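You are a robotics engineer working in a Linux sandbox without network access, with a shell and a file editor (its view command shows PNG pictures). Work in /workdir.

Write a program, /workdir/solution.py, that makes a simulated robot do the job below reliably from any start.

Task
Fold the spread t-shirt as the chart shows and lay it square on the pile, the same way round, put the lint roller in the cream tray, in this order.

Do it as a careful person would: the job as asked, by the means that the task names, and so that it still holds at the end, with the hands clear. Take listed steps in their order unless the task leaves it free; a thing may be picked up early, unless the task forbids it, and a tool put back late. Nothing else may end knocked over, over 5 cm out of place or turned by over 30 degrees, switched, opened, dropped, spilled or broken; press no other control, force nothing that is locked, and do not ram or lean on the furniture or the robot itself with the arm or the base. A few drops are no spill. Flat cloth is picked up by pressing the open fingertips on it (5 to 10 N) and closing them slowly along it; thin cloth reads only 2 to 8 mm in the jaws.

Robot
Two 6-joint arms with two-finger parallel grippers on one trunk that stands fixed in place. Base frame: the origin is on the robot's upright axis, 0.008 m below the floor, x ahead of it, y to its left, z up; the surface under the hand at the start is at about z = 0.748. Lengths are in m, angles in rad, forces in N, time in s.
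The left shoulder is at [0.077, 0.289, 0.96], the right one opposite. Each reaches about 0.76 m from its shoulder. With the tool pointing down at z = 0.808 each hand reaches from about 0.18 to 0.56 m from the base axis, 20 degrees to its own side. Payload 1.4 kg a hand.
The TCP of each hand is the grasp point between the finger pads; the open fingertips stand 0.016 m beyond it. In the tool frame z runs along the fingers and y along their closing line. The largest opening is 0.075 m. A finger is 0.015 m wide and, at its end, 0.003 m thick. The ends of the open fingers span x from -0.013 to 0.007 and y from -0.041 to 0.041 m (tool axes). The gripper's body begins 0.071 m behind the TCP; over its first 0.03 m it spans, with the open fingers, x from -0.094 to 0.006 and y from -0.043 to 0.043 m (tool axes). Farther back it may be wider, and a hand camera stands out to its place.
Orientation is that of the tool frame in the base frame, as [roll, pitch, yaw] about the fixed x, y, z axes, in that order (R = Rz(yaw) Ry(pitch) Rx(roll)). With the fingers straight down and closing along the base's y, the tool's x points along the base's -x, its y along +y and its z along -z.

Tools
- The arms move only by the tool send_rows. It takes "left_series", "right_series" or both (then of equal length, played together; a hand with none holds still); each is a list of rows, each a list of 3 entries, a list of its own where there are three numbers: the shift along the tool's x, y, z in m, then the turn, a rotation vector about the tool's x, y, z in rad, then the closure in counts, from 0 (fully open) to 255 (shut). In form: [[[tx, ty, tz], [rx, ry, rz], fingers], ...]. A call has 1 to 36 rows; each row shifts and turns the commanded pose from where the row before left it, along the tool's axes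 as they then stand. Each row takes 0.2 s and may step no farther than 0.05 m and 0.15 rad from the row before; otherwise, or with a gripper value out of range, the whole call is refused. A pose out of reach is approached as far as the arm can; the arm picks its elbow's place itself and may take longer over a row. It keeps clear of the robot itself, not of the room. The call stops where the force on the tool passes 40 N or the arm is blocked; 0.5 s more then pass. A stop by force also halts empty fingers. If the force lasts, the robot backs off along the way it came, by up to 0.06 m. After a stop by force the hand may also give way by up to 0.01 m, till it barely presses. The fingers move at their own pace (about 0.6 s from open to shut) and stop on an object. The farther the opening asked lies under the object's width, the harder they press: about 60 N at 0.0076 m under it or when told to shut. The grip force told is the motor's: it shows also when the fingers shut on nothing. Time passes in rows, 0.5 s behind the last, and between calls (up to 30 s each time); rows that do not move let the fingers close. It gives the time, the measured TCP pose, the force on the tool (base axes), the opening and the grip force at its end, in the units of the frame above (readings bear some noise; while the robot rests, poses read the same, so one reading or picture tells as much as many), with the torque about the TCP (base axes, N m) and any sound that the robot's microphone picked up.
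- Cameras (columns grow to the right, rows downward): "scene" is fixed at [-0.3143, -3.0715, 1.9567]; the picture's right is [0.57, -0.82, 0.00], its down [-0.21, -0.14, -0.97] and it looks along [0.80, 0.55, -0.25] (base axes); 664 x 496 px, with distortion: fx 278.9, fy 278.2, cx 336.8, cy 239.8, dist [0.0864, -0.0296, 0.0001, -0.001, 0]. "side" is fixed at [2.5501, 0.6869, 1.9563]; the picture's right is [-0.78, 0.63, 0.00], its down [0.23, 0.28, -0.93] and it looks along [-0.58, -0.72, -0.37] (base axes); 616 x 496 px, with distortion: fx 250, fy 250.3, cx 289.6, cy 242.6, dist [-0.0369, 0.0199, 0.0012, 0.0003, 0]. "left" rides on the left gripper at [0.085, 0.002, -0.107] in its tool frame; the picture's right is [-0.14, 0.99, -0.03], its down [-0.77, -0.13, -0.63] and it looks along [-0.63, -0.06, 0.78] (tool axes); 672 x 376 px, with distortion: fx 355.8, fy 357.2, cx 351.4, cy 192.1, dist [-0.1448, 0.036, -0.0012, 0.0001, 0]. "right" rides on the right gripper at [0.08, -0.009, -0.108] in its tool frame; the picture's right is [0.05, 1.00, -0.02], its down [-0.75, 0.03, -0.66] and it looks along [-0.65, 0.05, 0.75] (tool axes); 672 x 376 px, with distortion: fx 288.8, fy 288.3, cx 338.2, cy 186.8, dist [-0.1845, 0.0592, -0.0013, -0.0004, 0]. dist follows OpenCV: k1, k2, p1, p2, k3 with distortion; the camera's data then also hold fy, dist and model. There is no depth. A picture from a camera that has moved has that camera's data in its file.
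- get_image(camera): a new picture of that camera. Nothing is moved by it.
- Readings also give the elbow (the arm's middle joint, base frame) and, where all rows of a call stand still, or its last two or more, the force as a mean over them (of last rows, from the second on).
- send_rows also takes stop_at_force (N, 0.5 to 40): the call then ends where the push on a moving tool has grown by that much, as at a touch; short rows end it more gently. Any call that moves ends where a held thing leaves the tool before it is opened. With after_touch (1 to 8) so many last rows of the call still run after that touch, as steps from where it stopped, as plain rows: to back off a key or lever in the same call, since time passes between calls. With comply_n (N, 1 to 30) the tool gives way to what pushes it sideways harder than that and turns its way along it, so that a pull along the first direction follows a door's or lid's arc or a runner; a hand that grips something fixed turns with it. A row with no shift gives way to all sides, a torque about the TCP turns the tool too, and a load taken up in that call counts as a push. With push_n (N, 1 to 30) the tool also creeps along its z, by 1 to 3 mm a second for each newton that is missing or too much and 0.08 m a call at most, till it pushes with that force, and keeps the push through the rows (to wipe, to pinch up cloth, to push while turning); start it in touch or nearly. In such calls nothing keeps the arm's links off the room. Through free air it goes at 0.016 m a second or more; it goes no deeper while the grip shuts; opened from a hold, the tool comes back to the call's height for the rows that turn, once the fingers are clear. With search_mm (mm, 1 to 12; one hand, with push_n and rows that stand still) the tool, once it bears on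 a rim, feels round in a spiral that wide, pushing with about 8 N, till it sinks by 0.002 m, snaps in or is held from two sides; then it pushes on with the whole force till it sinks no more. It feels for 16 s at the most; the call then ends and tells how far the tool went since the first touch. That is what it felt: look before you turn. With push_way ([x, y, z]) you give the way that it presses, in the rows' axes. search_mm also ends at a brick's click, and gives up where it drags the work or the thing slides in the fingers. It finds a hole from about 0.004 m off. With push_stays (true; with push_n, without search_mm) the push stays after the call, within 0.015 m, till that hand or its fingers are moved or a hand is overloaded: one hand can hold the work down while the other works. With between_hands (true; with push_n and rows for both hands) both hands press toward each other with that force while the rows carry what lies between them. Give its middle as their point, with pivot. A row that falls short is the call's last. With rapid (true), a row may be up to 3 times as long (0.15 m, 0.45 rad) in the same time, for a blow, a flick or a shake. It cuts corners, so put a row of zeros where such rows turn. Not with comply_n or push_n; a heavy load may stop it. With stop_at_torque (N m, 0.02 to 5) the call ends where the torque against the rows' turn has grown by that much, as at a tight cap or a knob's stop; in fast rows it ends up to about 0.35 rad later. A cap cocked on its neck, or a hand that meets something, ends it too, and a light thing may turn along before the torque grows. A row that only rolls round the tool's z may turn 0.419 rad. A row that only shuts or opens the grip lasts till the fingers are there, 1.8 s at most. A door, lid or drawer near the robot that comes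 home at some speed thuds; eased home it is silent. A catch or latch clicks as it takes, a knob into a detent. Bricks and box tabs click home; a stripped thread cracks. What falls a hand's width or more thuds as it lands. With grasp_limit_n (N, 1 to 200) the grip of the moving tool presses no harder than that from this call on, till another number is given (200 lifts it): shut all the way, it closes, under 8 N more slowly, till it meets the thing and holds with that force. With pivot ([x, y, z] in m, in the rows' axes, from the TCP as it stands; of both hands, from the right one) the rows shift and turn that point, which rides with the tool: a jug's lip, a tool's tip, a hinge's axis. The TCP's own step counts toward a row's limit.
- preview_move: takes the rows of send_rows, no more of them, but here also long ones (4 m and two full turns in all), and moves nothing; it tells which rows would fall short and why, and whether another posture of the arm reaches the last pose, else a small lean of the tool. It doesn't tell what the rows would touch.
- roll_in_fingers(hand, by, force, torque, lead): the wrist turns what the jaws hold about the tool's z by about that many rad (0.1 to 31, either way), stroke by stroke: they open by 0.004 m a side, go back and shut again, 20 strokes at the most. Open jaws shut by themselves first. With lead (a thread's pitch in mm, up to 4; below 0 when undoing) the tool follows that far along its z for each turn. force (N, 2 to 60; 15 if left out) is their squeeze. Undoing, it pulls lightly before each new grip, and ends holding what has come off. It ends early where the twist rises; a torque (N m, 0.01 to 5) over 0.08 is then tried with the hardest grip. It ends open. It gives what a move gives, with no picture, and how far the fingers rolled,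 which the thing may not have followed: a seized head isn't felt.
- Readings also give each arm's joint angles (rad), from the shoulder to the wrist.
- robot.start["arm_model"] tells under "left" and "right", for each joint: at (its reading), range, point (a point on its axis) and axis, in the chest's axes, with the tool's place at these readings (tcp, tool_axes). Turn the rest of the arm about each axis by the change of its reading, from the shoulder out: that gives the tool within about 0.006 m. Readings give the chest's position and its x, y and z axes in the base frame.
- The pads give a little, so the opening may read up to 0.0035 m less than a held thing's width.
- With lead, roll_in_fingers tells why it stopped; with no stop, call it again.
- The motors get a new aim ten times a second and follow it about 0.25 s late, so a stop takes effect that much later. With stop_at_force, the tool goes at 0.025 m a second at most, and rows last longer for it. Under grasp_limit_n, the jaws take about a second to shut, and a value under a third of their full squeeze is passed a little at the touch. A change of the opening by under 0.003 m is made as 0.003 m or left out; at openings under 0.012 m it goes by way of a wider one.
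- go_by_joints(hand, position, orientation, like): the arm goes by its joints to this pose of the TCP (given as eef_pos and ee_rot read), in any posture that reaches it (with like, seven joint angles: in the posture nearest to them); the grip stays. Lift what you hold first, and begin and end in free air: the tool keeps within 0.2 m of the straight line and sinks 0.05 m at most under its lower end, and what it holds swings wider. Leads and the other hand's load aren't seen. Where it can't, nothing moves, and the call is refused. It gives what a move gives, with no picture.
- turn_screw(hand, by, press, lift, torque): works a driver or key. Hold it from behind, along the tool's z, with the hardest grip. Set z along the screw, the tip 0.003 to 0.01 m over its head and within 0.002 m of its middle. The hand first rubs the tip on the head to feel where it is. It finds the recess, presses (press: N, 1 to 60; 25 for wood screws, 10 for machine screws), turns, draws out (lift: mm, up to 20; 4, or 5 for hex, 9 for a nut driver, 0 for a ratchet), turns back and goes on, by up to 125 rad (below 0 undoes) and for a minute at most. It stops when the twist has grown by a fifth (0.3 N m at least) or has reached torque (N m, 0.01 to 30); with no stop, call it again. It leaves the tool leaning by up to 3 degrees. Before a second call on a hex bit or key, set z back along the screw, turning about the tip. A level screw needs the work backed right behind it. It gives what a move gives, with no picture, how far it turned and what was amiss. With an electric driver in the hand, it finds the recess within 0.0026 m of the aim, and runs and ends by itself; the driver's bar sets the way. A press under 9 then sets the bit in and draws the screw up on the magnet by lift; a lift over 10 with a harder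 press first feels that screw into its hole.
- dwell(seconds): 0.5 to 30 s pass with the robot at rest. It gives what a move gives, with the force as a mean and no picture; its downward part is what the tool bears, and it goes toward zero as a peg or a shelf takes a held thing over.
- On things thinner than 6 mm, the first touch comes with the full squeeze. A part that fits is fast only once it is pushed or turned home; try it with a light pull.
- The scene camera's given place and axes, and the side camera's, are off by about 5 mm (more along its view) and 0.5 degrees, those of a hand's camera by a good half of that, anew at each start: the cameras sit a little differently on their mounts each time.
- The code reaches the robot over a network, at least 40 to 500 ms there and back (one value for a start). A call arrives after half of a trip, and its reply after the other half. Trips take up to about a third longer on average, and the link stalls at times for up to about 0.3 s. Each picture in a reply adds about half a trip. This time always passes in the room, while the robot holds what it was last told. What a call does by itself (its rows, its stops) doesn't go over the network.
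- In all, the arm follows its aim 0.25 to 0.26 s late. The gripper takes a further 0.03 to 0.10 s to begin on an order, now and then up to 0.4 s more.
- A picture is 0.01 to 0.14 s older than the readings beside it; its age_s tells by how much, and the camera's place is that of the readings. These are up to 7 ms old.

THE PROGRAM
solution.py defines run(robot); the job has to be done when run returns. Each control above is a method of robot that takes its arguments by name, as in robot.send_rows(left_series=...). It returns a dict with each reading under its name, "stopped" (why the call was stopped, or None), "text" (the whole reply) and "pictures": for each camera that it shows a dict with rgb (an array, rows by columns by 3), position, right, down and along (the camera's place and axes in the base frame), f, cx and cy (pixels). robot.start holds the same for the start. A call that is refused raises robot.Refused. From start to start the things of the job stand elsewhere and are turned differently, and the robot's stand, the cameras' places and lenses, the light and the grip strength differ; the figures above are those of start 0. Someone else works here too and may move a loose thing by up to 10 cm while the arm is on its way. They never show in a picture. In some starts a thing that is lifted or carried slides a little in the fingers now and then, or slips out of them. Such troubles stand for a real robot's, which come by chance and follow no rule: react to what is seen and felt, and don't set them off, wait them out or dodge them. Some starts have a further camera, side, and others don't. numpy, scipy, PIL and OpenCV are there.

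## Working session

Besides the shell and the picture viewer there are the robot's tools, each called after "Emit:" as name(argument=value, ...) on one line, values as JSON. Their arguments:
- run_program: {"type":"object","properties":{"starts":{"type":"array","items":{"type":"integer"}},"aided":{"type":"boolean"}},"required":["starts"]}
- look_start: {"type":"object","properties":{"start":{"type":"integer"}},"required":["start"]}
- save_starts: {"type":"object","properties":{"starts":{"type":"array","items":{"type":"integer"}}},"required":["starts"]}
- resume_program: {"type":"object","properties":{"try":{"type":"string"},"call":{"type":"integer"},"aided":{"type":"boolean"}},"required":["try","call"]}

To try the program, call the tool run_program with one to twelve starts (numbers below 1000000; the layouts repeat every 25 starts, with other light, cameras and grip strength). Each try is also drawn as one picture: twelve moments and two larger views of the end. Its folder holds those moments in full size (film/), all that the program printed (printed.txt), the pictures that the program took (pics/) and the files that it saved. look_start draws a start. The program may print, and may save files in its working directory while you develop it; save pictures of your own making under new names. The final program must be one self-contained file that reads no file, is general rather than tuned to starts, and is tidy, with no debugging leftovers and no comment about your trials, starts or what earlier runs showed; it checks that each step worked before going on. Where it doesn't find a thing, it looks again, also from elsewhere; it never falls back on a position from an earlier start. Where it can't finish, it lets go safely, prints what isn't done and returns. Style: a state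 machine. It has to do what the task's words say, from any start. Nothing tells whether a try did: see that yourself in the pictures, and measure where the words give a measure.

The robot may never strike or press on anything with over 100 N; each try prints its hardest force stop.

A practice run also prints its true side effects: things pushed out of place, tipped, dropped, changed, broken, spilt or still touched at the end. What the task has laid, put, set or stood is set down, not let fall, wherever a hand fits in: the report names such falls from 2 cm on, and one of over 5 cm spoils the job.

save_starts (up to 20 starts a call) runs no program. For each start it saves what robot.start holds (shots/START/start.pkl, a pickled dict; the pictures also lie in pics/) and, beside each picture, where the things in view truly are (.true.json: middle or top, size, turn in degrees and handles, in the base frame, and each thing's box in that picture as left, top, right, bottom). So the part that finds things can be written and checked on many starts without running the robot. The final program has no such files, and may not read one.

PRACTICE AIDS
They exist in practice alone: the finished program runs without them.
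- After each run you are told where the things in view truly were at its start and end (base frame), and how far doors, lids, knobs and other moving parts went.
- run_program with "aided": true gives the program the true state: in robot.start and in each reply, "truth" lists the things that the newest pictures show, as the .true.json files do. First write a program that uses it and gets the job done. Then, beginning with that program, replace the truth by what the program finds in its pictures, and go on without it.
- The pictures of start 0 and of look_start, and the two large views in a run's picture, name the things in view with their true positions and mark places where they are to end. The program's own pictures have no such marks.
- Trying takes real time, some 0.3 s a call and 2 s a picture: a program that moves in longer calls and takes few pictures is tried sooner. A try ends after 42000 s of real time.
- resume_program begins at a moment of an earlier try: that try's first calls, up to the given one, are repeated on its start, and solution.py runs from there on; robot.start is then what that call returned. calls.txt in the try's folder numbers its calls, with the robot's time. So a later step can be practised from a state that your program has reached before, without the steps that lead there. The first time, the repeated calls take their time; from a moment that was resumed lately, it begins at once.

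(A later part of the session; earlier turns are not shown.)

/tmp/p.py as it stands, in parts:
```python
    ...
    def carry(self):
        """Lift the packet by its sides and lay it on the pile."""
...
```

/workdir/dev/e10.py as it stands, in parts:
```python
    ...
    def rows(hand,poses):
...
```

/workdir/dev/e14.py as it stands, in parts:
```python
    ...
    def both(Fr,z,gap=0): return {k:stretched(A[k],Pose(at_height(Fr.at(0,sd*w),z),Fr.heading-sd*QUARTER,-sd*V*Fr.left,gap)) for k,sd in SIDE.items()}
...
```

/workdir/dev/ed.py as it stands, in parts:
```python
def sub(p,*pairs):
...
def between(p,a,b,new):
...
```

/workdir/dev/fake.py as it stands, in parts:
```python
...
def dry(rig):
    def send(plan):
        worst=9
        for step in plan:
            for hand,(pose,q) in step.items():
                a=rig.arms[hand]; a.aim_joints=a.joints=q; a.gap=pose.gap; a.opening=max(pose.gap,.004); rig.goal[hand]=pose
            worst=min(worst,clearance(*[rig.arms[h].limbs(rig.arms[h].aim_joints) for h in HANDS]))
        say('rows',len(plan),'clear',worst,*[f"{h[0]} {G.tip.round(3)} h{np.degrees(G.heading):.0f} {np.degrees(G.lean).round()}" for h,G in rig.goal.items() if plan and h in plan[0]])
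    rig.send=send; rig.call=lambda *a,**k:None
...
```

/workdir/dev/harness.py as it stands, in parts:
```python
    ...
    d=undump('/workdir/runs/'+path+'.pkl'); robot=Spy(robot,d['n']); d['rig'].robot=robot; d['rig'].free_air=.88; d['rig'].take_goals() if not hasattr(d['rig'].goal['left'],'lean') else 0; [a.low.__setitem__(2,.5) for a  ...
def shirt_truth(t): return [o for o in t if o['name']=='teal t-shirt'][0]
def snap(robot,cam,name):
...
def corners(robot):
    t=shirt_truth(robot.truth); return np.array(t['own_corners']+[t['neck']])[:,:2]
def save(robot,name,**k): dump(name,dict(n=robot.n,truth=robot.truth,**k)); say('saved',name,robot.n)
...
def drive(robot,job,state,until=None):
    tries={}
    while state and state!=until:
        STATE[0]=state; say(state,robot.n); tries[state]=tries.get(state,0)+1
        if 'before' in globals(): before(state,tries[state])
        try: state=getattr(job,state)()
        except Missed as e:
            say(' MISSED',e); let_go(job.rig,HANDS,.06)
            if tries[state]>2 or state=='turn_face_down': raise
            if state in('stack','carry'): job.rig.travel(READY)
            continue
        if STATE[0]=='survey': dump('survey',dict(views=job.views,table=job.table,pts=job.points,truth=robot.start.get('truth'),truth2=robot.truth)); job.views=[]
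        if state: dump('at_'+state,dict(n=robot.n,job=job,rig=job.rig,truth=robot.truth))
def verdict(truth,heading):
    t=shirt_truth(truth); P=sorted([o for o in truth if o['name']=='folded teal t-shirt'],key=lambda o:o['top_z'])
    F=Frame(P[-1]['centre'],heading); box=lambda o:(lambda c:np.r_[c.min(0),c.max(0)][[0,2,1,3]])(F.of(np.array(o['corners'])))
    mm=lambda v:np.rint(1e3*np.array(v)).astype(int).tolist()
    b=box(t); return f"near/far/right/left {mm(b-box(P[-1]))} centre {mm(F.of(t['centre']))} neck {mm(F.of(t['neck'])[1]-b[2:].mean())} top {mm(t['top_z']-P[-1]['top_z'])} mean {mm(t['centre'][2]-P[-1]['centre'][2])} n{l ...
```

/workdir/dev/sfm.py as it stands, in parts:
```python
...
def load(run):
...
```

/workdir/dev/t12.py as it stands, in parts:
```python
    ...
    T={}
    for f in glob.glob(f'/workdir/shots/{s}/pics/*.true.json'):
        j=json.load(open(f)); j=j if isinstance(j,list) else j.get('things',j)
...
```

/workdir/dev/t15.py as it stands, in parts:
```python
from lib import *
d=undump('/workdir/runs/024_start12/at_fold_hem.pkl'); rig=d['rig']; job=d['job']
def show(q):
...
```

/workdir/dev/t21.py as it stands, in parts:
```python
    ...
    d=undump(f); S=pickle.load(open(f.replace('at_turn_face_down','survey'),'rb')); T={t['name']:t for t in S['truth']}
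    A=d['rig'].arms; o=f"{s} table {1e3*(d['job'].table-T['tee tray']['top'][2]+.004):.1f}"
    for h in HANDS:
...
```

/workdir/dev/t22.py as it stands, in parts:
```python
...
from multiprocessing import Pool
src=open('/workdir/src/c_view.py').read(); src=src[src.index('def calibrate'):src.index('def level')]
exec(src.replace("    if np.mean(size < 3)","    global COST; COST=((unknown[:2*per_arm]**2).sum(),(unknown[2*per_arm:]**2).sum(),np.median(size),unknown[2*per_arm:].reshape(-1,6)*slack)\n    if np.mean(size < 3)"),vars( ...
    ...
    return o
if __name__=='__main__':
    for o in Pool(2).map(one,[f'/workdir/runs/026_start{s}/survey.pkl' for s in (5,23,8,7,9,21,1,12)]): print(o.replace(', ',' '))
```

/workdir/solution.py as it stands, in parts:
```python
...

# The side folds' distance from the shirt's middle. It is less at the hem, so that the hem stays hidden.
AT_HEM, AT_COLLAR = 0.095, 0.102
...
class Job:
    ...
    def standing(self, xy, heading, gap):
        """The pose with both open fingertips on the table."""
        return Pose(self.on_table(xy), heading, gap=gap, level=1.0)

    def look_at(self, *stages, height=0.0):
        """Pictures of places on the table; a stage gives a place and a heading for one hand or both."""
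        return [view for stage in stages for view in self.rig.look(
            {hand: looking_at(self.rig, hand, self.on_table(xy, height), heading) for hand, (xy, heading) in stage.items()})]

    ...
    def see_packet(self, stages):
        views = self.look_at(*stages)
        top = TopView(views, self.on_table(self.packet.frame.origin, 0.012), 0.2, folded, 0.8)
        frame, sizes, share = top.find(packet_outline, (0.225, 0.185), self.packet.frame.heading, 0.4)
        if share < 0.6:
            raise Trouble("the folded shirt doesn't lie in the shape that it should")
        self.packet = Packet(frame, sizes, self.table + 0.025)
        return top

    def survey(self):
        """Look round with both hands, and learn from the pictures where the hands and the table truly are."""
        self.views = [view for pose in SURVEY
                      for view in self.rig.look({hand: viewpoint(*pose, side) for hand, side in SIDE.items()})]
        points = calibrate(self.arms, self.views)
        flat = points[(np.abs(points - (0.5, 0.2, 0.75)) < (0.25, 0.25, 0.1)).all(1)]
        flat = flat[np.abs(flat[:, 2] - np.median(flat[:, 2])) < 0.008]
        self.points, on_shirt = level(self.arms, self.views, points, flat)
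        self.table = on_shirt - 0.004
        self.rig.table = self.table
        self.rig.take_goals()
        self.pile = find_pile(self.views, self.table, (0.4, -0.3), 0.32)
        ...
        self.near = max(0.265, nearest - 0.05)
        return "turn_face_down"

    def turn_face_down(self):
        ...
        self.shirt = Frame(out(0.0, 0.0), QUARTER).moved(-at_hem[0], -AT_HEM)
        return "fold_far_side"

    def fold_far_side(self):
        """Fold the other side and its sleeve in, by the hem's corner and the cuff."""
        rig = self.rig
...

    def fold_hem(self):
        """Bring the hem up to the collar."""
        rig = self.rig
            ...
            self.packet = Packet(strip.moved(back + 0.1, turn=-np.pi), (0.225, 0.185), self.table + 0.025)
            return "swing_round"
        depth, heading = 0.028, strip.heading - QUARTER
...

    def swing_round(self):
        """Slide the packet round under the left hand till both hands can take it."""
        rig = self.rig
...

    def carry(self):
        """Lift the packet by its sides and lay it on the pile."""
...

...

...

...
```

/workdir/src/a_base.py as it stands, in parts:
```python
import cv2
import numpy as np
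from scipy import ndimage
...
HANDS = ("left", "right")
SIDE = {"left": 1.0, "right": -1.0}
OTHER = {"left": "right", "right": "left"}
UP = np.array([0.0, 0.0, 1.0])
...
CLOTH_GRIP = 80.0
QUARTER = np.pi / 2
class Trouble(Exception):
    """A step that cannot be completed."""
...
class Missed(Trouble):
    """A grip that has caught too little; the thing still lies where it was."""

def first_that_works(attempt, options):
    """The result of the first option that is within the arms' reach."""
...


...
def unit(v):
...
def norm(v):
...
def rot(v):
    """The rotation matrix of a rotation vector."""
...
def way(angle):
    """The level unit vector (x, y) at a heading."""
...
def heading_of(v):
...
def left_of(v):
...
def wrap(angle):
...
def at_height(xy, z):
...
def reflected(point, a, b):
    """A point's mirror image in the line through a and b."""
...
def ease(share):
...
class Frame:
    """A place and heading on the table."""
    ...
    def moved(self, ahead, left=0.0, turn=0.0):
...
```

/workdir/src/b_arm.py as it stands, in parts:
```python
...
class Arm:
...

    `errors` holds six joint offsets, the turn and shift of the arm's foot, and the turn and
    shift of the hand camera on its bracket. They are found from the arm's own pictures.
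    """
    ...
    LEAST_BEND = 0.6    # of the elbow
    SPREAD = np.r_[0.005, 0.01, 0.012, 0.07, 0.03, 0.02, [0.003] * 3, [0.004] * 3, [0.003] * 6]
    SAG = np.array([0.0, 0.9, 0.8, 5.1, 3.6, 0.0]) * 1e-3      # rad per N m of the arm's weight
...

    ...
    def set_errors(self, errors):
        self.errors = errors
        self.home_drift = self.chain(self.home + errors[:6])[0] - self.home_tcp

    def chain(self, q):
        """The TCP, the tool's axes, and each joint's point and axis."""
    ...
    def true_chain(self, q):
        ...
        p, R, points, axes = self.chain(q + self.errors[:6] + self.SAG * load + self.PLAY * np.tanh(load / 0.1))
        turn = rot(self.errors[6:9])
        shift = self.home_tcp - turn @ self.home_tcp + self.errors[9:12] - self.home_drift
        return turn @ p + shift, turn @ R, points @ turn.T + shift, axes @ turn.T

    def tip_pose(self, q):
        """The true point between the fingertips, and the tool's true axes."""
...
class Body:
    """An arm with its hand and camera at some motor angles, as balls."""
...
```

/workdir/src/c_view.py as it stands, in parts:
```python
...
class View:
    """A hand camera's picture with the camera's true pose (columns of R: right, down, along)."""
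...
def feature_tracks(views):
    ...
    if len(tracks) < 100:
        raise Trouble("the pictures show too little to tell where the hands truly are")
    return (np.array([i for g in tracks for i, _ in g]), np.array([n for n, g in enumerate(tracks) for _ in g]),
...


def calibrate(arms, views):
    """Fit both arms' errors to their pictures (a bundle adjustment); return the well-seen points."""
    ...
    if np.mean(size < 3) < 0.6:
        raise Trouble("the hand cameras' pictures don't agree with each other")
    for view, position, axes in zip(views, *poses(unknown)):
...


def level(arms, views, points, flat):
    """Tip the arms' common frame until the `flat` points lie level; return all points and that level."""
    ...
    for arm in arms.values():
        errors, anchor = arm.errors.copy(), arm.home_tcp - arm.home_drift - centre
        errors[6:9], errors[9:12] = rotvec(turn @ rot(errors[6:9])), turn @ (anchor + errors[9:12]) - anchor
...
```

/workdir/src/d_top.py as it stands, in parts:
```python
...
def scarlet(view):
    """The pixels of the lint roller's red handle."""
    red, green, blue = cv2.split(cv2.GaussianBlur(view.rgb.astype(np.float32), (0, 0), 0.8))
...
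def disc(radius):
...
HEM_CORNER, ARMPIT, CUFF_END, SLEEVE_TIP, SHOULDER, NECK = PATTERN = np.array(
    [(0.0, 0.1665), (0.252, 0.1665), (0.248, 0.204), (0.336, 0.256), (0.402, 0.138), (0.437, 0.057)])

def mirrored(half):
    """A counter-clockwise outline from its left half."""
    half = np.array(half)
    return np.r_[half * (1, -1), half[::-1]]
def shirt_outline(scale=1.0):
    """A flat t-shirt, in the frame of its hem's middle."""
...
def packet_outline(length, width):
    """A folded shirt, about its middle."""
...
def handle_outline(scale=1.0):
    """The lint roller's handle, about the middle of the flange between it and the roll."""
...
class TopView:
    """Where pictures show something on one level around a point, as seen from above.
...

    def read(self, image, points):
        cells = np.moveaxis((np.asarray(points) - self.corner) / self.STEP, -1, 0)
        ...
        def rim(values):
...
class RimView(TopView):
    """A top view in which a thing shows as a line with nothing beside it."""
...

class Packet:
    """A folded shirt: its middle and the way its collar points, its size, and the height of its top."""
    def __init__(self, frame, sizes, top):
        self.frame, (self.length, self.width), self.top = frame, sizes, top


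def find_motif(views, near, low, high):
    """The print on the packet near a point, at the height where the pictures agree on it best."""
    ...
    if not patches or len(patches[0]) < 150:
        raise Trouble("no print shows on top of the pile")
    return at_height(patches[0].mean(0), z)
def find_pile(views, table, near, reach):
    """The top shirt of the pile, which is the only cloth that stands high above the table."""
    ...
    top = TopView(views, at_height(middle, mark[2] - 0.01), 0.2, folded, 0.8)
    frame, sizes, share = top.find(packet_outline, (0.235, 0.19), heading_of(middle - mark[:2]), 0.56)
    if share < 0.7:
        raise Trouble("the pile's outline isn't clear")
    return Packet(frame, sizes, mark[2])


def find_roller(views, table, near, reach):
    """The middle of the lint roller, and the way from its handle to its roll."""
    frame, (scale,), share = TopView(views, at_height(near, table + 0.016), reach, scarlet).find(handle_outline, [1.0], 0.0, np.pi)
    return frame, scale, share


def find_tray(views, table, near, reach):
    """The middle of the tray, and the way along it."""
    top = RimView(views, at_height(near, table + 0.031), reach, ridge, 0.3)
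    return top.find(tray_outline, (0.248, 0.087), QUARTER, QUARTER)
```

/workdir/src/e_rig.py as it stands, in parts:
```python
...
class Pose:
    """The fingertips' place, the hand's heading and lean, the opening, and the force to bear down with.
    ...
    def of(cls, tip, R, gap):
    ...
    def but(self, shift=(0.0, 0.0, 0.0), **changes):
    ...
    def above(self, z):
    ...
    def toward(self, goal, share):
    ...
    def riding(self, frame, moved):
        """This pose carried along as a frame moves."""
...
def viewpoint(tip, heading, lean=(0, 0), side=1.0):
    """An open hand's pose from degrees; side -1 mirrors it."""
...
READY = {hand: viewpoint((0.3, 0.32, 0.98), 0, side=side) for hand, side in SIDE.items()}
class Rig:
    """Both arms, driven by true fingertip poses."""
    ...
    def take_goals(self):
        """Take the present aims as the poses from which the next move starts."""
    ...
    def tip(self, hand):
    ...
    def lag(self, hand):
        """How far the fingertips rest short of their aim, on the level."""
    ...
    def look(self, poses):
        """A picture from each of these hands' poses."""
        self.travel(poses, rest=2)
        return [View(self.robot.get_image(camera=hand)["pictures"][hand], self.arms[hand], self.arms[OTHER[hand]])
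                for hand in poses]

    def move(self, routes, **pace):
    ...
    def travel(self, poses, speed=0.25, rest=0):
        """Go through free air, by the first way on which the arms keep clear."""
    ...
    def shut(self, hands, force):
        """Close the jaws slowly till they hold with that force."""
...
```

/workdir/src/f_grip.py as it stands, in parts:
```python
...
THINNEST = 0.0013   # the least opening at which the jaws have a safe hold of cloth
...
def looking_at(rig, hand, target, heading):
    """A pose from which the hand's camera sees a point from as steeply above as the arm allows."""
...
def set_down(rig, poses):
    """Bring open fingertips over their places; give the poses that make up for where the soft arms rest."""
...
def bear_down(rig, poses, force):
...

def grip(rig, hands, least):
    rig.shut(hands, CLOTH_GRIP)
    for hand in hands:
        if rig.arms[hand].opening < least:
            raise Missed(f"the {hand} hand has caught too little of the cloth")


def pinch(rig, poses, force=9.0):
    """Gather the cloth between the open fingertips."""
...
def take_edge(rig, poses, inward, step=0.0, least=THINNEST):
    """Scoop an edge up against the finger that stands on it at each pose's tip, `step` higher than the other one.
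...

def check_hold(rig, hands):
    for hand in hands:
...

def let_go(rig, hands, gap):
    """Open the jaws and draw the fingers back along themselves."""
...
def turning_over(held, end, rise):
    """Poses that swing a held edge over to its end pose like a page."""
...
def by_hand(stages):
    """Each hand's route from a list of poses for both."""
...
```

```bash
cd /workdir/dev && python3 - <<'E'
from ed import *
sub('/workdir/src/a_base.py','''def first_that_works''','''class NotFound(Trouble):
    """A thing that the pictures don't show as it should be."""


def first_that_works''')
sub('/workdir/src/b_arm.py','''    `errors` holds six joint offsets, the turn and shift of the arm's foot, and the turn and
    shift of the hand camera on its bracket. They are found from the arm's own pictures.''',
'''    `errors` holds six joint offsets, the turn and shift of the arm's foot, the turn and shift of the
    hand camera on its bracket, and three link lengths. They are found from the arm's own pictures.''',
'[0.004] * 3, [0.003] * 6]','[0.004] * 3, [0.003] * 9]',
'''        self.home_drift = self.chain(self.home + errors[:6])[0] - self.home_tcp''',
'''        ahead = self.home * (0.3, 1, 1, 1, 1, 0.3)
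        self.drift = self.chain(ahead + errors[:6])[0] - self.chain(ahead)[0]''',
'''        turn = rot(self.errors[6:9])
''','''        links = points[2:5] - points[1:4]
        p = p + self.errors[18:] / np.linalg.norm(links, axis=1) @ links
        turn = rot(self.errors[6:9])
''','- self.home_drift','- self.drift')
sub('/workdir/src/c_view.py','arm.home_drift','arm.drift','raise Trouble("the pictures show','raise NotFound("the pictures show','raise Trouble("the hand cam','raise NotFound("the hand cam')
p='/workdir/src/d_top.py'
sub(p,'raise Trouble("no print','raise NotFound("no print','raise Trouble("the pile','raise NotFound("the pile',
'''    def read(self, image, points):''','''    def within(self, corners, margin):
        """The cells in or near a polygon."""
        cells = np.zeros(self.mask.shape, np.uint8)
        cv2.fillPoly(cells, [np.rint((corners - self.corner) / self.STEP).astype(np.int32)[:, ::-1].copy()], 1)
        return cv2.dilate(cells, disc(int(margin / self.STEP))) > 0

    def surplus(self, corners, margin):
        """The area that sticks out of a polygon by more than a margin."""
        joined = ndimage.binary_propagation(self.mask & self.within(corners, 0.0), mask=self.mask)
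        return (joined & ~self.within(corners, margin)).sum() * self.STEP ** 2

    def read(self, image, points):''',
'''self.top = frame, sizes, top
''','''self.top = frame, sizes, top
        self.corners = frame.at(*packet_outline(*sizes).T)
''')
between(p,'class Packet:','def find_motif','''class Packet(Frame):
    """A folded shirt: its middle and the way its collar points, its size, and the middle of its print."""

    def __init__(self, frame, sizes, mark):
        super().__init__(frame.origin, frame.heading)
        self.sizes, self.mark, self.top = sizes, mark, mark[2]
        self.corners = self.at(*packet_outline(*sizes).T)


''')
sub(p,'Packet(frame, sizes, mark[2])','Packet(frame, sizes, mark)')
between(p,'def find_roller',None,'''def find_roller(views, table, near, reach):
    """The middle of the lint roller, and the way from its handle to its roll."""
    top = TopView(views, at_height(near, table + 0.016), reach, scarlet)
    frame, (scale,), share = top.find(handle_outline, [1.0], 0.0, np.pi)
    if share < 0.7 or not 0.8 < scale < 1.25 or top.surplus(frame.at(*handle_outline(scale).T), 0.014) > 2e-4:
        raise NotFound("the lint roller isn't to be seen")
    return frame


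def find_tray(views, table, near, reach):
    """The middle of the tray, and the way along it."""
    top = RimView(views, at_height(near, table + 0.031), reach, ridge, 0.3)
    frame, sizes, share = top.find(tray_outline, TRAY, QUARTER, QUARTER)
    if share < 0.45 or (np.abs(sizes - TRAY) > 0.025).any():
        raise NotFound("the tray isn't to be seen")
    return frame

''')
sub(p,'''

def mirrored(half):''','''PACKET = (0.228, 0.19)
TRAY = (0.248, 0.087)


def mirrored(half):''','packet_outline, (0.235, 0.19)','packet_outline, PACKET')
sub('/workdir/src/e_rig.py','''        return [View(self.robot.get_image(camera=hand)["pictures"][hand], self.arms[hand], self.arms[OTHER[hand]])
                for hand in poses]
''','''        return [self.picture(hand) for hand in poses]

    def picture(self, hand):
        return View(self.robot.get_image(camera=hand)["pictures"][hand], self.arms[hand], self.arms[OTHER[hand]])
''')
p='/workdir/src/f_grip.py'
sub(p,'''def grip(rig, hands, least):
    rig.shut(hands, CLOTH_GRIP)
    for hand in hands:
        if rig.arms[hand].opening < least:
            raise Missed(f"the {hand} hand has caught too little of the cloth")
''','''def grip(rig, hands, least, most=0.02, force=CLOTH_GRIP):
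    """Shut the jaws; let go again unless each has caught something of the right thickness."""
    rig.shut(hands, force)
    for hand in hands:
        if not least <= rig.arms[hand].opening <= most:
            let_go(rig, hands, 0.06)
            raise Missed(f"the {hand} hand hasn't got a proper hold")
''')
between(p,'def check_hold','def let_go','''def carry(rig, routes, **pace):
    """Move what the hands hold. If it slips out of one early on, take it back to where it lay."""
    plan = rig.plan(routes, tolerance=0.01, **pace)
    try:
        rig.send(plan)
    except Slip:
        reached = int(np.argmin([sum(norm(pose.tip - rig.tip(hand)) for hand, (pose, _) in step.items()) for step in plan]))
        rig.send(plan[reached:] if reached > 0.7 * len(plan) else plan[reached::-1])


''')
E
cat > /workdir/src/g_job.py <<'E'

# ---------------------------------------------------------------- the job

# Fingertip place, heading and lean (degrees) of the left hand; the right one mirrors them.
LOOK_ROUND = [{hand: viewpoint(*pose, side) for hand, side in SIDE.items()} for pose in [
    ((0.25, 0.22, 1.00), 0, (0, 0)), ((0.20, 0.20, 0.94), 20, (-15, 0)),
    ((0.30, 0.16, 0.94), 50, (10, -18)), ((0.42, 0.20, 0.97), 0, (2, 0)),
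    ((0.46, 0.17, 0.89), -15, (25, -10)), ((0.44, 0.38, 0.92), -85, (15, 10)),
    ((0.30, 0.44, 0.98), -50, (0, 0)), ((0.24, 0.30, 0.98), -35, (15, 15))]]
STRETCHED = {"left": viewpoint((0.62, 0.34, 0.89), 90, (30, 0)), "right": viewpoint((0.56, 0.04, 0.89), 75, (28, 15))}

# The side folds' distance from the shirt's middle. It is less at the hem, so that the hem stays hidden.
AT_HEM, AT_COLLAR = 0.095, 0.102
BEND = 0.004        # the cloth that a side fold takes up
HEM_SHORT = 0.025   # how far short of the collar's tips the hem is laid
HEM_GRIP, SHOULDER_GRIP = np.array([(0.018, -AT_HEM - BEND), (0.402, -AT_COLLAR - BEND)])
HANDLE_GRIP = -0.026
STEP = 0.005
HEM_RISE = 0.11
CUFF_PULL, CUFF_TURN, CUFF_RISE, CUFF_FROM_TIP = 0.0, 0.2, 0.33, 0.03

# The shirt's shape after each fold, and the state that goes on from there.
SHAPES = [(shirt_outline, [1.0], "draw_in"),
          (half_folded_outline, (AT_HEM, AT_COLLAR), "fold_far_side"),
          (strip_outline, (2 * AT_HEM, 2 * AT_COLLAR, NECK[0]), "fold_hem"),
          (packet_outline, PACKET, "swing_round")]


class Job:
    """The states of the job. Each does one step and names the next state."""

    def __init__(self, robot):
        self.rig = Rig(robot)
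        self.visits = Counter()
        self.open_tasks = ["fold the t-shirt and lay it square on the pile", "put the lint roller in the tray"]
        self.folds = 0
        self.table = self.near = self.top = self.sizes = None
        self.shirt = self.pile = self.roller = self.tray = None

    def on_table(self, xy, height=0.0):
        return at_height(xy, self.table + height)

    def standing(self, xy, heading, gap):
        """The pose with both open fingertips on the table."""
        return Pose(self.on_table(xy), heading, gap=gap, level=1.0)

    def look_round(self, hands=HANDS):
        self.rig.travel(READY)
        return [view for stage in LOOK_ROUND for view in self.rig.look({hand: stage[hand] for hand in hands})]

    def look_at(self, *stages, height=0.0):
        """Pictures of places on the table; a stage gives a place and a heading for one hand or both."""
        return [view for stage in stages for view in self.rig.look(
            {hand: looking_at(self.rig, hand, self.on_table(xy, height), heading) for hand, (xy, heading) in stage.items()})]

    def look_along_shirt(self):
        return self.look_at(*[{"left": (self.shirt.at(0.35, -0.04), heading), "right": (self.shirt.at(0.04, -0.04), heading)}
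                              for heading in (0.0, QUARTER)[::(-1) ** (self.folds + 1)]])

    def locate(self, finder, last, headings, height):
        """Look closely where a thing was last seen. If it isn't there, look all round for it first."""
        for hands in ((), ("right",), HANDS)[last is None:]:
            try:
                near = finder(self.look_round(hands), self.table, (0.46, -0.34), 0.36) if hands else last
                views = self.look_at(*[{"right": (near.origin, heading)} for heading in headings], height=height)
                return finder(views, self.table, near.origin, 0.24)
            except NotFound as error:
                problem = error
        raise problem

    def recognise(self, views, centre, heading, spread):
        """Find the shirt in the most folded shape that covers all of it; give the state for that shape."""
        self.top = top = TopView(views, self.on_table(centre, 0.003), 0.42)
        top.mask &= ~top.within(self.pile.corners, 0.06)
        for folds in range(self.folds, -1, -1):
            shape, sizes, state = SHAPES[folds]
            frame, sizes, share = top.find(shape, sizes, heading, spread if folds else np.pi)
            if share > 0.55 and top.surplus(frame.at(*shape(*sizes).T), 0.025) < 0.002:
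                self.folds, self.shirt, self.sizes = folds, Frame(frame.origin, wrap(frame.heading)), sizes
                return state
        raise NotFound("the shirt doesn't lie in any shape of the chart")

    # ------------------------------------------------------------ the t-shirt

    def survey(self):
        """Look round with both hands, and learn from the pictures where the hands and the table truly are."""
        rig = self.rig
        views = [view for stage in [*LOOK_ROUND[:4], STRETCHED, *LOOK_ROUND[4:]] for view in rig.look(stage)]
        points = calibrate(rig.arms, views)
        flat = points[(np.abs(points - (0.5, 0.2, 0.75)) < (0.25, 0.25, 0.1)).all(1)]
        flat = flat[np.abs(flat[:, 2] - np.median(flat[:, 2])) < 0.008]
        self.table = rig.table = level(rig.arms, views, points, flat)[1] - 0.004
        rig.take_goals()
        self.pile = find_pile(views, self.table, (0.4, -0.3), 0.32)
        state = self.recognise(views, (0.52, 0.22), 0.0, np.pi)
        nearest = np.r_[self.shirt.at(*shirt_outline().T), self.pile.corners][:, 0].min()
        self.near = np.clip(nearest - 0.035, 0.265, 0.32)
        return state

    def inspect(self):
        """See how far the shirt has come to be folded, and go on from there."""
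        try:
            return self.recognise(self.look_along_shirt(), self.shirt.at(0.22), self.shirt.heading, 0.24)
        except NotFound:
            return self.recognise(self.look_round(), (0.48, 0.22), self.shirt.heading, 0.8)

    def draw_in(self):
        """Pinch the hem on one side's fold line, and slide the shirt till that side's shoulder is within reach."""
        rig, shirt = self.rig, self.shirt
        poses = set_down(rig, {"left": self.standing(shirt.at(0.25, 0.1), shirt.heading, 0.05),
                               "right": self.standing(shirt.at(*HEM_GRIP), shirt.heading, 0.038)})
        pinch(rig, {"right": poses["right"]})
        poses = {"left": poses["left"].but(press=4.0), "right": poses["right"].but(0.008 * UP, gap=0.0, level=0.0)}
        rig.move({"left": [poses["left"].but(press=0.0), poses["left"]], "right": poses["right"]}, speed=0.06)
        self.shirt = Frame((self.near + 0.01, 0.08), np.radians(30)).moved(*-HEM_GRIP)
        rig.move({hand: [pose.riding(shirt, shirt.toward(self.shirt, share)) for share in np.linspace(0.2, 1, 5)]
                  for hand, pose in poses.items()}, speed=0.11, tolerance=0.01)
        let_go(rig, ["left"], 0.05)
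        return "turn_face_down"

    def turn_face_down(self):
        """Lift the shirt along that fold line and lay it face down, that side and its sleeve folded in."""
        rig = self.rig
        views = self.look_at({"left": (self.shirt.at(0.39, -0.05), self.shirt.heading)})
        top = TopView(views, self.on_table(self.shirt.at(0.3), 0.003), 0.32)
        shirt = top.fit(shirt_outline, [1.0], self.shirt, lambda ahead, left: ahead > 0.24)[0]
        edge = top.edge_near(shirt.at(*SHOULDER_GRIP + (0.017, 0)), shirt.ahead, 0.012)
        pinch(rig, set_down(rig, {"left": self.standing(edge - 0.017 * shirt.ahead, shirt.heading, 0.038)}))

        held = {hand: pose.above(self.table + 0.012) for hand, pose in rig.goal.items()}
        span = rig.tip("left")[:2] - rig.tip("right")[:2]
        first, last = heading_of(span), QUARTER + heading_of(SHOULDER_GRIP - HEM_GRIP)

        def line(corner, heading):
            tips = {"right": corner, "left": corner + at_height(way(heading), 0) * norm(span)}
            return {hand: Pose(tips[hand], heading) for hand in HANDS}

        def out(distance, height):
            return self.on_table((min(self.near + distance, 0.59), 0.035), height)

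        start, slant = held["right"].tip, 1.35
        stages = [held] + [line(start + (out(0.18, 0.375) - start) * (*[ease(1.3 * s - 0.3)] * 2, min(1, 1.4 * s)),
                                first + (slant - first) * ease(1.15 * s - 0.1)) for s in np.linspace(0.1, 1, 10)]
        stages += [line(out(distance, 0.375), slant) for distance in (0.25, 0.32)]
        laying = [(0.3, 0.265), (0.19, 0.155), (0.09, 0.06), (0.05, 0.025), (0.01, 0.015)]
        carry(rig, by_hand(stages), by_hand([line(out(*place), last) for place in laying]), speed=0.145)
        let_go(rig, HANDS, 0.04)
        self.folds, self.shirt = 1, Frame(out(0.0, 0.0), QUARTER).moved(-HEM_GRIP[0], -AT_HEM)
        return "inspect"

    def fold_far_side(self):
        """Fold the other side and its sleeve in, by the hem's corner and the cuff."""
        rig, top, shirt, (at_hem, at_collar) = self.rig, self.top, self.shirt, self.sizes
        cuff = [shirt.at(*corner * (1, -1)) for corner in (SLEEVE_TIP, CUFF_END)]
        inward = {"left": left_of(unit(cuff[0] - cuff[1])), "right": shirt.left}
        hem = top.edge_near(shirt.at(0.0, 0.025 - HEM_CORNER[1]), -shirt.ahead)
        edges = {"left": cuff[0] + CUFF_FROM_TIP * unit(cuff[1] - cuff[0]), "right": hem + 0.018 * shirt.ahead - 0.025 * shirt.left}
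        spots = {hand: top.edge_near(edges[hand], -inward[hand]) + 0.03 * inward[hand] for hand in HANDS}
        hands = [hand for hand in HANDS if top.read(top.mask | ~top.seen, [spots[hand]])[0] > 0.5] or HANDS
        held = take_edge(rig, {hand: self.standing(spots[hand], heading_of(-left_of(inward[hand])), 0.048)
                               for hand in hands}, inward, 0.001)
        crease = (shirt.at(0.0, (at_hem - 3 * AT_HEM) / 2 - BEND), shirt.at(NECK[0], (at_collar - 3 * AT_COLLAR) / 2 - BEND + CUFF_PULL))
        ends = {hand: Pose(self.on_table(reflected(spots[hand], *crease), 0.02), QUARTER + turn, 0.8 * way(turn))
                for hand, turn in (("left", CUFF_TURN), ("right", 0.0))}
        carry(rig, {hand: turning_over(held[hand], ends[hand], CUFF_RISE * norm(ends[hand].tip - held[hand].tip))
                    for hand in hands}, speed=0.12)
        let_go(rig, hands, 0.025)
        self.folds = 2
        return "inspect"

    def fold_hem(self):
        """Bring the hem up to the collar."""
        rig, strip, length = self.rig, self.shirt, self.sizes[2]
        depth, heading = 0.028, strip.heading - QUARTER
        spot = self.top.edge_near(strip.origin, -strip.ahead, 0.012) + depth * strip.ahead
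        rig.travel({"right": READY["right"]})
        held = take_edge(rig, {"left": self.standing(spot, heading, 0.046)}, {"left": strip.ahead}, 0.001)
        end = Pose(self.on_table(strip.at(length - HEM_SHORT - depth), 0.03), heading, -0.9 * strip.ahead)
        carry(rig, {"left": turning_over(held["left"], end, HEM_RISE)}, speed=0.13)
        let_go(rig, ["left"], 0.03)
        self.folds = 3
        return "inspect"

    def swing_round(self):
        """Slide the packet round under the left hand till both hands can take it."""
        rig, lying = self.rig, self.shirt
        self.shirt = Frame((self.near + 0.12, 0.11), np.radians(195))
        heading = np.radians(30) + lying.heading - self.shirt.heading
        bear_down(rig, set_down(rig, {"left": self.standing(lying.origin, heading, 0.07).but(0.004 * UP)}), 4.0)
        rig.move({"left": [rig.goal["left"].riding(lying, lying.toward(self.shirt, share)) for share in np.linspace(0.1, 1, 10)]},
                 speed=0.1, tolerance=0.01)
        let_go(rig, ["left"], 0.07)
        return "stack"

    def stack(self):
        """Lift the packet by its folded end, and lay it on the pile with its other face up."""
        rig, middle = self.rig, self.shirt.origin
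        rig.travel(READY)
        self.pile = pile = self.locate(find_pile, self.pile, (1.2, 0.0, -1.2), 0.06)
        rig.travel({"right": READY["right"]})
        views = self.look_at(*[{"left": (middle + (dx, 0), heading)} for dx, heading in ((0.04, 1.2), (-0.02, -0.2), (0.04, -QUARTER))])
        top = TopView(views, self.on_table(middle, 0.012), 0.2, folded, 0.8)
        packet, (length, width), share = top.find(packet_outline, PACKET, self.shirt.heading, 0.64)
        if share < 0.55:
            raise NotFound("the folded shirt doesn't lie in the shape that it should")
        if norm(packet.origin - middle) > 0.05 or abs(packet.heading - self.shirt.heading) > 0.35:
            self.shirt = packet
            return "swing_round"
        facing = packet.moved(0.0, turn=-np.pi)

        def pair(frame, z, back=0.0, gap=0.0):
            return {hand: Pose(at_height(frame.at(0.0, side * (width / 2 - 0.028)), z), frame.heading - QUARTER,
                               back * frame.ahead - side * 0.43 * frame.left, gap, level=float(gap > 0))
                    for hand, side in SIDE.items()}

        end, over = facing.moved(length / 2 - 0.045), pile.moved(0.135)
        take_edge(rig, pair(end, self.table, gap=0.072), dict.fromkeys(HANDS, -facing.ahead), STEP,
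                  0.0055 if self.visits["stack"] < 3 else THINNEST)
        lifting = [pair(end.moved(-back), self.table + height) for back, height in
                   [(0.0, 0.02), (0.015, 0.09), (0.06, 0.17), (0.08, 0.28)]]
        lifting += [pair(end.moved(-0.08).toward(over, share), pile.top + 0.225) for share in (0.33, 0.67, 1.0)]
        laying = [pair(over.moved(-back), pile.top + height, lean) for back, height, lean in
                  [(0.0, 0.19, 0.0), (0.05, 0.14, 0.2), (0.125, 0.085, 0.5), (0.175, 0.05, 0.7), (0.103 + length / 2, 0.022, 0.8)]]
        carry(rig, by_hand(lifting), by_hand(laying), speed=0.11)
        let_go(rig, HANDS, 0.025)
        return "check_stack"

    def check_stack(self):
        """See that the pile has grown, and that its new top shirt lies square."""
        self.rig.travel(READY)
        before, now = self.pile, self.locate(find_pile, self.pile, (-1.2, 0.0, 1.2), 0.08)
        if now.top < before.top + 0.01:
            return "stack"
        if np.abs(before.of(now.corners) - before.of(before.corners)).max() < 0.025:
            self.open_tasks.pop(0)
        return "take_roller"

    # ------------------------------------------------------------ the lint roller

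    def take_roller(self):
        """Take the lint roller by its handle."""
        rig = self.rig
        self.tray = self.locate(find_tray, self.tray, (1.2, 0.0, -1.2), 0.05)
        self.roller = self.locate(find_roller, self.roller, (-1.0, 0.3), 0.02)
        for _ in range(4):
            roller = self.roller
            outward = heading_of(roller.origin - rig.arms["right"].foot)
            heading = outward + wrap(2 * (roller.heading - outward)) / 2
            pose = self.standing(roller.at(HANDLE_GRIP), heading, 0.042).but(0.005 * UP)
            self.roller = find_roller(rig.look({"right": pose.but(0.09 * UP)}), self.table, roller.origin, 0.2)
            if norm(self.roller.at(HANDLE_GRIP) - pose.tip[:2]) < 0.012 and abs(wrap(self.roller.heading - roller.heading)) < 0.15:
                break
        else:
            raise NotFound("the lint roller doesn't stay in its place")
        rig.move({"right": pose.but(rig.lag("right"))}, speed=0.1)
        grip(rig, ["right"], 0.009, 0.028, 30.0)
        return "lay_roller"

    def lay_roller(self):
        """Carry the lint roller low round the pile, and set it down along the tray."""
        rig, roller, tray, pile = self.rig, self.roller, self.tray, self.pile
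        held = rig.goal["right"].but(tip=self.on_table(roller.at(HANDLE_GRIP), 0.005), level=0.0)
        outward = heading_of(tray.origin - rig.arms["right"].foot)
        handy = outward + 0.56 * np.sign(left_of(way(outward)) @ (pile.origin - tray.origin))
        goal = Frame(tray.origin, roller.heading + handy + wrap(2 * (tray.heading - handy)) / 2 - held.heading)
        frames = [roller, *[beside(pile, roller.toward(goal, share)) for share in np.linspace(0.1, 0.9, 9)], goal]
        rig.move({"right": [held.riding(roller, frame).but(0.055 * UP) for frame in frames]}, speed=0.12, rest=2, tolerance=0.01)
        self.peek("over")
        rig.move({"right": held.riding(roller, goal).but(rig.lag("right") + 0.006 * UP)}, speed=0.05, tolerance=0.01)
        let_go(rig, ["right"], 0.034)
        self.roller = goal
        return "check_roller"

    def check_roller(self):
        """See that both ends of the lint roller lie within the tray's rim."""
        self.tray = self.locate(find_tray, self.tray, (1.2, 0.0, -1.2), 0.05)
        self.roller = self.locate(find_roller, self.roller, (-1.2, 1.2), 0.05)
        if (np.abs(self.tray.of(self.roller.at(np.array([-0.085, 0.09])))) > np.divide(TRAY, 2) - 0.004).any():
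            return "take_roller"
        self.open_tasks.pop()
        return None


# The state that follows when a state's grip fails or its thing isn't where it was; else the state is tried again.
FALLBACK = {"draw_in": "inspect", "lay_roller": "take_roller"}


def run(robot):
    job, state = Job(robot), "survey"
    try:
        while state:
            job.visits[state] += 1
            if job.visits[state] > (12 if state == "inspect" else 5):
                raise Trouble(f"the step '{state}' keeps failing")
            try:
                state = getattr(job, state)()
            except (Missed, Slip, NotFound):
                state = FALLBACK.get(state, state)
    except (Trouble, robot.Refused) as problem:
        print("Stopped:", problem)
    job.rig.travel(READY)
    for task in job.open_tasks:
        print("Not done:", task)
E
cd /workdir/dev && python3 - <<'E'
from ed import *
sub('/workdir/src/a_base.py','import cv2\n','from collections import Counter\n\nimport cv2\n')
p='/workdir/src/f_grip.py'
between(p,'def carry','def let_go','''def carry(rig, *legs, speed):
    """Move held cloth along these routes, pausing after each. If it slips early on, take it back to where it lay."""
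    done = []
    for routes in legs:
        plan = rig.plan(routes, speed=speed, rest=1, tolerance=0.01)
        try:
            rig.send(plan)
        except Slip:
            at = int(np.argmin([sum(norm(pose.tip - rig.tip(hand)) for hand, (pose, _) in step.items()) for step in plan]))
            late = routes is legs[-1] and len(done) + at > len(plan) / 2
            rig.send(plan[at:] if late else (done + plan[:at + 1])[::-1])
            return
        done += plan


''')
open(p,'a').write('''

def beside(pile, roller):
    """The lint roller's frame, moved away from the pile till no part of it reaches over that."""
    while (np.abs(pile.of(roller.at(np.linspace(-0.09, 0.1, 9)))) < pile.sizes / 2 + 0.04).all(1).any():
        roller = Frame(roller.origin + 0.004 * unit(roller.origin - pile.origin), roller.heading)
    return roller

''')
E
cat > /workdir/dev/sim.py <<'E'
"""Offline kinematic dry run of the job on the 25 layouts, with perception replaced by expectation."""
from lib import *
import json,lib
from multiprocessing import Pool
def layout(s):
    T={}
    for f in glob.glob(f'/workdir/shots/{s}/pics/*.true.json'):
        j=json.load(open(f)); j=j if isinstance(j,list) else j.get('things',j)
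        for t in j:
            if t['name'] not in T or t.get('top_z',0)>T[t['name']].get('top_z',0): T[t['name']]=t
    return T
HEAD=json.load(open('/workdir/dev/heads.json')) if os.path.exists('/workdir/dev/heads.json') else {}
lib.DX=0; lib.FROM='draw_in'
class Top:
    mask=seen=np.array([True])
    def __init__(s,v=None,c=None,*a,**k): s.c=c
    def edge_near(s,p,*a): return p
    def read(s,*a): return [1]
    def fit(s,shape,sizes,frame,*a): return frame,np.array(sizes),1
    def find(s,shape,sizes,h,*a): return Frame(s.c,h),np.array(sizes),1
def one(s,verbose=False):
    T=layout(s); dx=np.array([lib.DX,0])
    class R: start=pickle.load(open(f'/workdir/shots/{s}/start.pkl','rb'))
    job=Job(R); rig=job.rig; rows=[0]; worst=[0]; clear=[1]; state='survey'
    def send(plan):
        rows[0]+=len(plan)+4
        for step in plan:
            for hand,(pose,q) in step.items():
                a=rig.arms[hand]; a.aim_joints=a.joints=q; a.gap=pose.gap; a.opening=max(pose.gap,.012); rig.goal[hand]=pose
                if 'roller' in state:
                    B=Body(a,q); c=np.c_[job.pile.of(B.balls),B.balls[:,2]-job.table]; clear[0]=min(clear[0],(np.linalg.norm(c-np.clip(c,-np.array([.11,.095,.09]),[.11,.095,.09]),axis=1)-B.RADII)[:36].min())
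            if verbose and os.environ.get('ROWS') and len(plan)>20: print('      ',*[f"{h[0]} {G.tip.round(3)} h{np.degrees(G.heading):.0f} {np.degrees(G.lean).round()}" for h in step for G in [Pose.of(*rig.arms[h].tip_pose(rig.arms[h].joints),0)]])
        jump=max([np.abs(a[h][1]-b[h][1]).max() for a,b in zip(plan,plan[1:]) for h in a]+[0]); worst[0]=max(worst[0],jump)
        if verbose: print('  rows',len(plan),f'{jump:.2f}',*[f"{h[0]} {G.tip.round(3)} h{np.degrees(G.heading):.0f} {np.degrees(G.lean).round()} m{1e3*norm(G.tip-rig.goal[h].tip):.0f}" for h in HANDS for G in [Pose.of(*rig.arms[h].tip_pose(rig.arms[h].joints),0)] if plan and h in plan[0]])
    rig.send=send; rig.call=lambda *a,**k:None; rig.picture=lambda h:None
    lib.TopView=Top; job.peek=lambda n:None; job.check_in_place=lambda *a,**k:None
    def recognise(views,*a):
        shape,sizes,nxt=lib.SHAPES[job.folds]; job.top=Top(); job.sizes=sizes
        if job.folds==3: job.shirt=job.shirt.moved(.32)
        return nxt
    job.recognise=recognise
    t=T['teal t-shirt']; C=np.array(t['own_corners']+[t['neck']]); job.table=C[0,2]-.002; C=C[:,:2]+dx; job.shirt=Frame(C[:2].mean(0),heading_of(C[4]-C[:2].mean(0))); rig.table=job.table
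    t=T['folded teal t-shirt']; C=np.array(t['corners'])[:,:2]; E=np.roll(C,-1,0)-C; k=np.linalg.norm(E,axis=1).argmin()
    F=Frame(t['centre'][:2]+dx,HEAD.get(str(s),heading_of(C.mean(0)-C[k]-E[k]/2)))
    lib.find_pile=lambda *a:Packet(F,np.array(PACKET),at_height(F.origin,job.table+(.08 if state!='stack' and state!='survey' else .055))); job.pile=lib.find_pile()
    lib.find_roller=lambda *a:job.roller if state=='check_roller' else Frame(T['lint roller']['centre'][:2]+dx,np.radians(T['lint roller']['yaw']+90))
    lib.find_tray=lambda *a:Frame(T['tee tray']['top'][:2]+dx,np.radians(T['tee tray']['yaw'])%np.pi)
    job.near=np.clip(np.r_[job.shirt.at(*shirt_outline().T),job.pile.corners][:,0].min()-.035,.265,.32)
    t0=time.process_time()
    try:
        if lib.FROM=='draw_in':
            for stage in [*LOOK_ROUND[:4], STRETCHED, *LOOK_ROUND[4:]]: rig.look(stage)
        else: rig.travel(READY)
        state=lib.FROM
        while state:
            if verbose: print(state)
            state=getattr(job,state)()
        res='ok'
    except Trouble as e:
        import traceback; res=f"{state} {[f.lineno for f in traceback.extract_tb(e.__traceback__) if 'job' in f.filename]} {e}"
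    return f'{s} near {job.near:.3f} pile {job.pile.origin.round(2)} {np.degrees(job.pile.heading):.0f} t {rows[0]*.2:.0f} jump {worst[0]:.2f} clear {clear[0]:.3f} cpu {time.process_time()-t0:.0f} {res}'
if __name__=='__main__':
    for a in sys.argv[1:]:
        if '=' in a: exec(a,vars(lib))
    if sys.argv[1:] and sys.argv[1].isdigit(): print(one(int(sys.argv[1]),True))
    else:
        R=Pool(2).map(one,range(25)); bad=[r for r in R if not r.endswith('ok') or 'clear -' in r]; print(len(bad),'bad',*[r for r in R if r.endswith('ok')][:1],*bad[:8],sep='\n')
E
time python3 sim.py
```

```text
25
bad
0 near 0.265 pile [ 0.39 -0.24] -27 t 28 jump 0.34 clear 1.000 cpu 0 draw_in [112] the right hand hasn't got a proper hold
1 near 0.287 pile [ 0.46 -0.23] -6 t 28 jump 0.39 clear 1.000 cpu 0 draw_in [112] the right hand hasn't got a proper hold
2 near 0.265 pile [ 0.41 -0.23] 6 t 28 jump 0.39 clear 1.000 cpu 0 draw_in [112] the right hand hasn't got a proper hold
3 near 0.265 pile [ 0.4  -0.24] 3 t 28 jump 0.36 clear 1.000 cpu 0 draw_in [112] the right hand hasn't got a proper hold
4 near 0.265 pile [ 0.38 -0.23] -3 t 28 jump 0.34 clear 1.000 cpu 0 draw_in [112] the right hand hasn't got a proper hold
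5 near 0.265 pile [ 0.36 -0.24] 10 t 28 jump 0.43 clear 1.000 cpu 0 draw_in [112] the right hand hasn't got a proper hold
6 near 0.265 pile [ 0.36 -0.25] 20 t 27 jump 0.32 clear 1.000 cpu 0 draw_in [112] the right hand hasn't got a proper hold
7 near 0.265 pile [ 0.32 -0.3 ] 4 t 28 jump 0.38 clear 1.000 cpu 0 draw_in [112] the right hand hasn't got a proper hold
real	0m5.939s
user	0m10.876s
sys	0m0.102s
```

```bash
cd /workdir/dev && sed -i "s/rig.call=lambda \*a,\*\*k:None;/rig.call=lambda r,**k:[setattr(rig.arms[h],'opening',.012) for h in r[0]];/" sim.py && time python3 sim.py
```

```text
7
bad
0 near 0.265 pile [ 0.39 -0.24] -27 t 242 jump 0.43 clear -0.015 cpu 4 ok
0 near 0.265 pile [ 0.39 -0.24] -27 t 242 jump 0.43 clear -0.015 cpu 4 ok
1 near 0.287 pile [ 0.46 -0.23] -6 t 240 jump 0.46 clear -0.006 cpu 4 ok
7 near 0.265 pile [ 0.32 -0.3 ] 4 t 242 jump 0.43 clear -0.002 cpu 4 ok
11 near 0.265 pile [ 0.45 -0.21] -8 t 242 jump 0.43 clear -0.002 cpu 4 ok
16 near 0.278 pile [ 0.44 -0.2 ] 12 t 240 jump 0.46 clear -0.018 cpu 4 ok
18 near 0.265 pile [ 0.45 -0.15] 7 t 241 jump 0.43 clear -0.013 cpu 4 ok
22 near 0.265 pile [ 0.4 -0.2] 11 t 240 jump 0.43 clear -0.000 cpu 4 ok
real	0m51.772s
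user	1m39.061s
sys	0m0.111s
```

```bash
cd /workdir/dev && python3 sim.py 16 "FROM='take_roller'" | cut -c1-110; python3 sim.py 0 "FROM='take_roller'" | sed -n '9,16p'| cut -c1-110; python3 sim.py 0 | sed -n '1,10p' | cut -c1-130
```

```text
  rows 5 0.17 l [0.3  0.32 0.98] h0 [0. 0.] m0 r [ 0.3  -0.32  0.98] h-0 [ 0. -0.] m0
take_roller
  rows 0 0.00
  rows 5 0.15 r [ 0.25 -0.22  1.  ] h0 [0. 0.] m0
  rows 4 0.18 r [ 0.2  -0.2   0.94] h-20 [-15.  -0.] m0
  rows 6 0.15 r [ 0.3  -0.16  0.94] h-50 [10. 18.] m0
  rows 6 0.32 r [ 0.42 -0.2   0.97] h-0 [2. 0.] m0
  rows 5 0.31 r [ 0.46 -0.17  0.89] h15 [25. 10.] m0
  rows 8 0.28 r [ 0.44 -0.38  0.92] h85 [ 15. -10.] m0
  rows 6 0.14 r [ 0.3  -0.44  0.98] h50 [ 0. -0.] m0
  rows 6 0.32 r [ 0.24 -0.3   0.98] h35 [ 15. -15.] m0
  rows 8 0.46 r [ 0.537 -0.331  1.009] h69 [15. -9.] m0
  rows 8 0.20 r [ 0.489 -0.276  0.991] h0 [11.  1.] m0
  rows 8 0.20 r [ 0.538 -0.22   1.012] h-69 [14. 11.] m0
  rows 6 0.22 l [0.3  0.32 0.98] h0 [-0.  0.] m0 r [ 0.3  -0.32  0.98] h-0 [-0. -0.] m0
  rows 5 0.15 r [ 0.25 -0.22  1.  ] h0 [0. 0.] m0
  rows 4 0.18 r [ 0.2  -0.2   0.94] h-20 [-15.  -0.] m0
  rows 6 0.15 r [ 0.3  -0.16  0.94] h-50 [10. 18.] m0
  rows 6 0.32 r [ 0.42 -0.2   0.97] h-0 [2. 0.] m0
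  rows 5 0.31 r [ 0.46 -0.17  0.89] h15 [25. 10.] m0
  rows 8 0.28 r [ 0.44 -0.38  0.92] h85 [ 15. -10.] m0
  rows 6 0.14 r [ 0.3  -0.44  0.98] h50 [ 0. -0.] m0
  rows 6 0.32 r [ 0.24 -0.3   0.98] h35 [ 15. -15.] m0
  rows 9 0.18 r [ 0.406 -0.347  0.99 ] h-58 [3. 7.] m0
  rows 8 0.21 r [ 0.378 -0.414  0.987] h17 [-1. -5.] m0
  rows 6 0.11 r [ 0.443 -0.407  0.84 ] h4 [-0. -0.] m0
  rows 5 0.06 r [ 0.443 -0.407  0.75 ] h4 [-0. -0.] m0
lay_roller
  rows 25 0.14 r [ 0.632 -0.298  0.805] h100 [11.  1.] m0
  rows 5 0.02 r [ 0.632 -0.298  0.756] h100 [9. 1.] m0
  rows 2 0.00 r [ 0.632 -0.298  0.756] h100 [9. 1.] m0
  rows 4 0.03 r [ 0.632 -0.298  0.821] h100 [12.  1.] m0
check_roller
  rows 7 0.14 r [ 0.537 -0.331  1.009] h69 [15. -9.] m0
  rows 8 0.20 r [ 0.489 -0.276  0.991] h0 [11.  1.] m0
  rows 8 0.20 r [ 0.538 -0.22   1.012] h-69 [14. 11.] m0
  rows 0 0.00
  rows 13 0.22 r [ 0.537 -0.331  1.009] h69 [15. -9.] m0
16 near 0.278 pile [ 0.44 -0.2 ] 12 t 73 jump 0.46 clear -0.018 cpu 1 ok
  rows 8 0.28 r [ 0.44 -0.38  0.92] h85 [ 15. -10.] m0
  rows 6 0.14 r [ 0.3  -0.44  0.98] h50 [ 0. -0.] m0
  rows 6 0.32 r [ 0.24 -0.3   0.98] h35 [ 15. -15.] m0
  rows 8 0.37 r [ 0.506 -0.338  1.016] h69 [12. -9.] m0
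  rows 8 0.20 r [ 0.456 -0.283  0.998] h0 [9. 1.] m0
  rows 8 0.20 r [ 0.507 -0.227  1.017] h-69 [12. 10.] m0
  rows 6 0.22 l [0.3  0.32 0.98] h0 [-0. -0.] m0 r [ 0.3  -0.32  0.98] h-0 [-0. -0.] m0
  rows 5 0.15 r [ 0.25 -0.22  1.  ] h0 [0. 0.] m0
  rows 5 0.13 l [0.25 0.22 1.  ] h0 [0. 0.] m0 r [ 0.25 -0.22  1.  ] h-0 [ 0. -0.] m0
  rows 4 0.18 l [0.2  0.2  0.94] h20 [-15.   0.] m0 r [ 0.2  -0.2   0.94] h-20 [-15.  -0.] m0
  rows 6 0.15 l [0.3  0.16 0.94] h50 [ 10. -18.] m0 r [ 0.3  -0.16  0.94] h-50 [10. 18.] m0
  rows 6 0.32 l [0.42 0.2  0.97] h0 [ 2. -0.] m0 r [ 0.42 -0.2   0.97] h-0 [2. 0.] m0
  rows 9 0.19 l [0.62 0.34 0.89] h90 [30. -0.] m0 r [0.56 0.04 0.89] h75 [28. 15.] m0
  rows 10 0.20 l [0.46 0.17 0.89] h-15 [ 25. -10.] m0 r [ 0.46 -0.17  0.89] h15 [25. 10.] m0
  rows 8 0.28 l [0.44 0.38 0.92] h-85 [15. 10.] m0 r [ 0.44 -0.38  0.92] h85 [ 15. -10.] m0
  rows 6 0.14 l [0.3  0.44 0.98] h-50 [0. 0.] m0 r [ 0.3  -0.44  0.98] h50 [ 0. -0.] m0
  rows 6 0.32 l [0.24 0.3  0.98] h-35 [15. 15.] m0 r [ 0.24 -0.3   0.98] h35 [ 15. -15.] m0
draw_in
```

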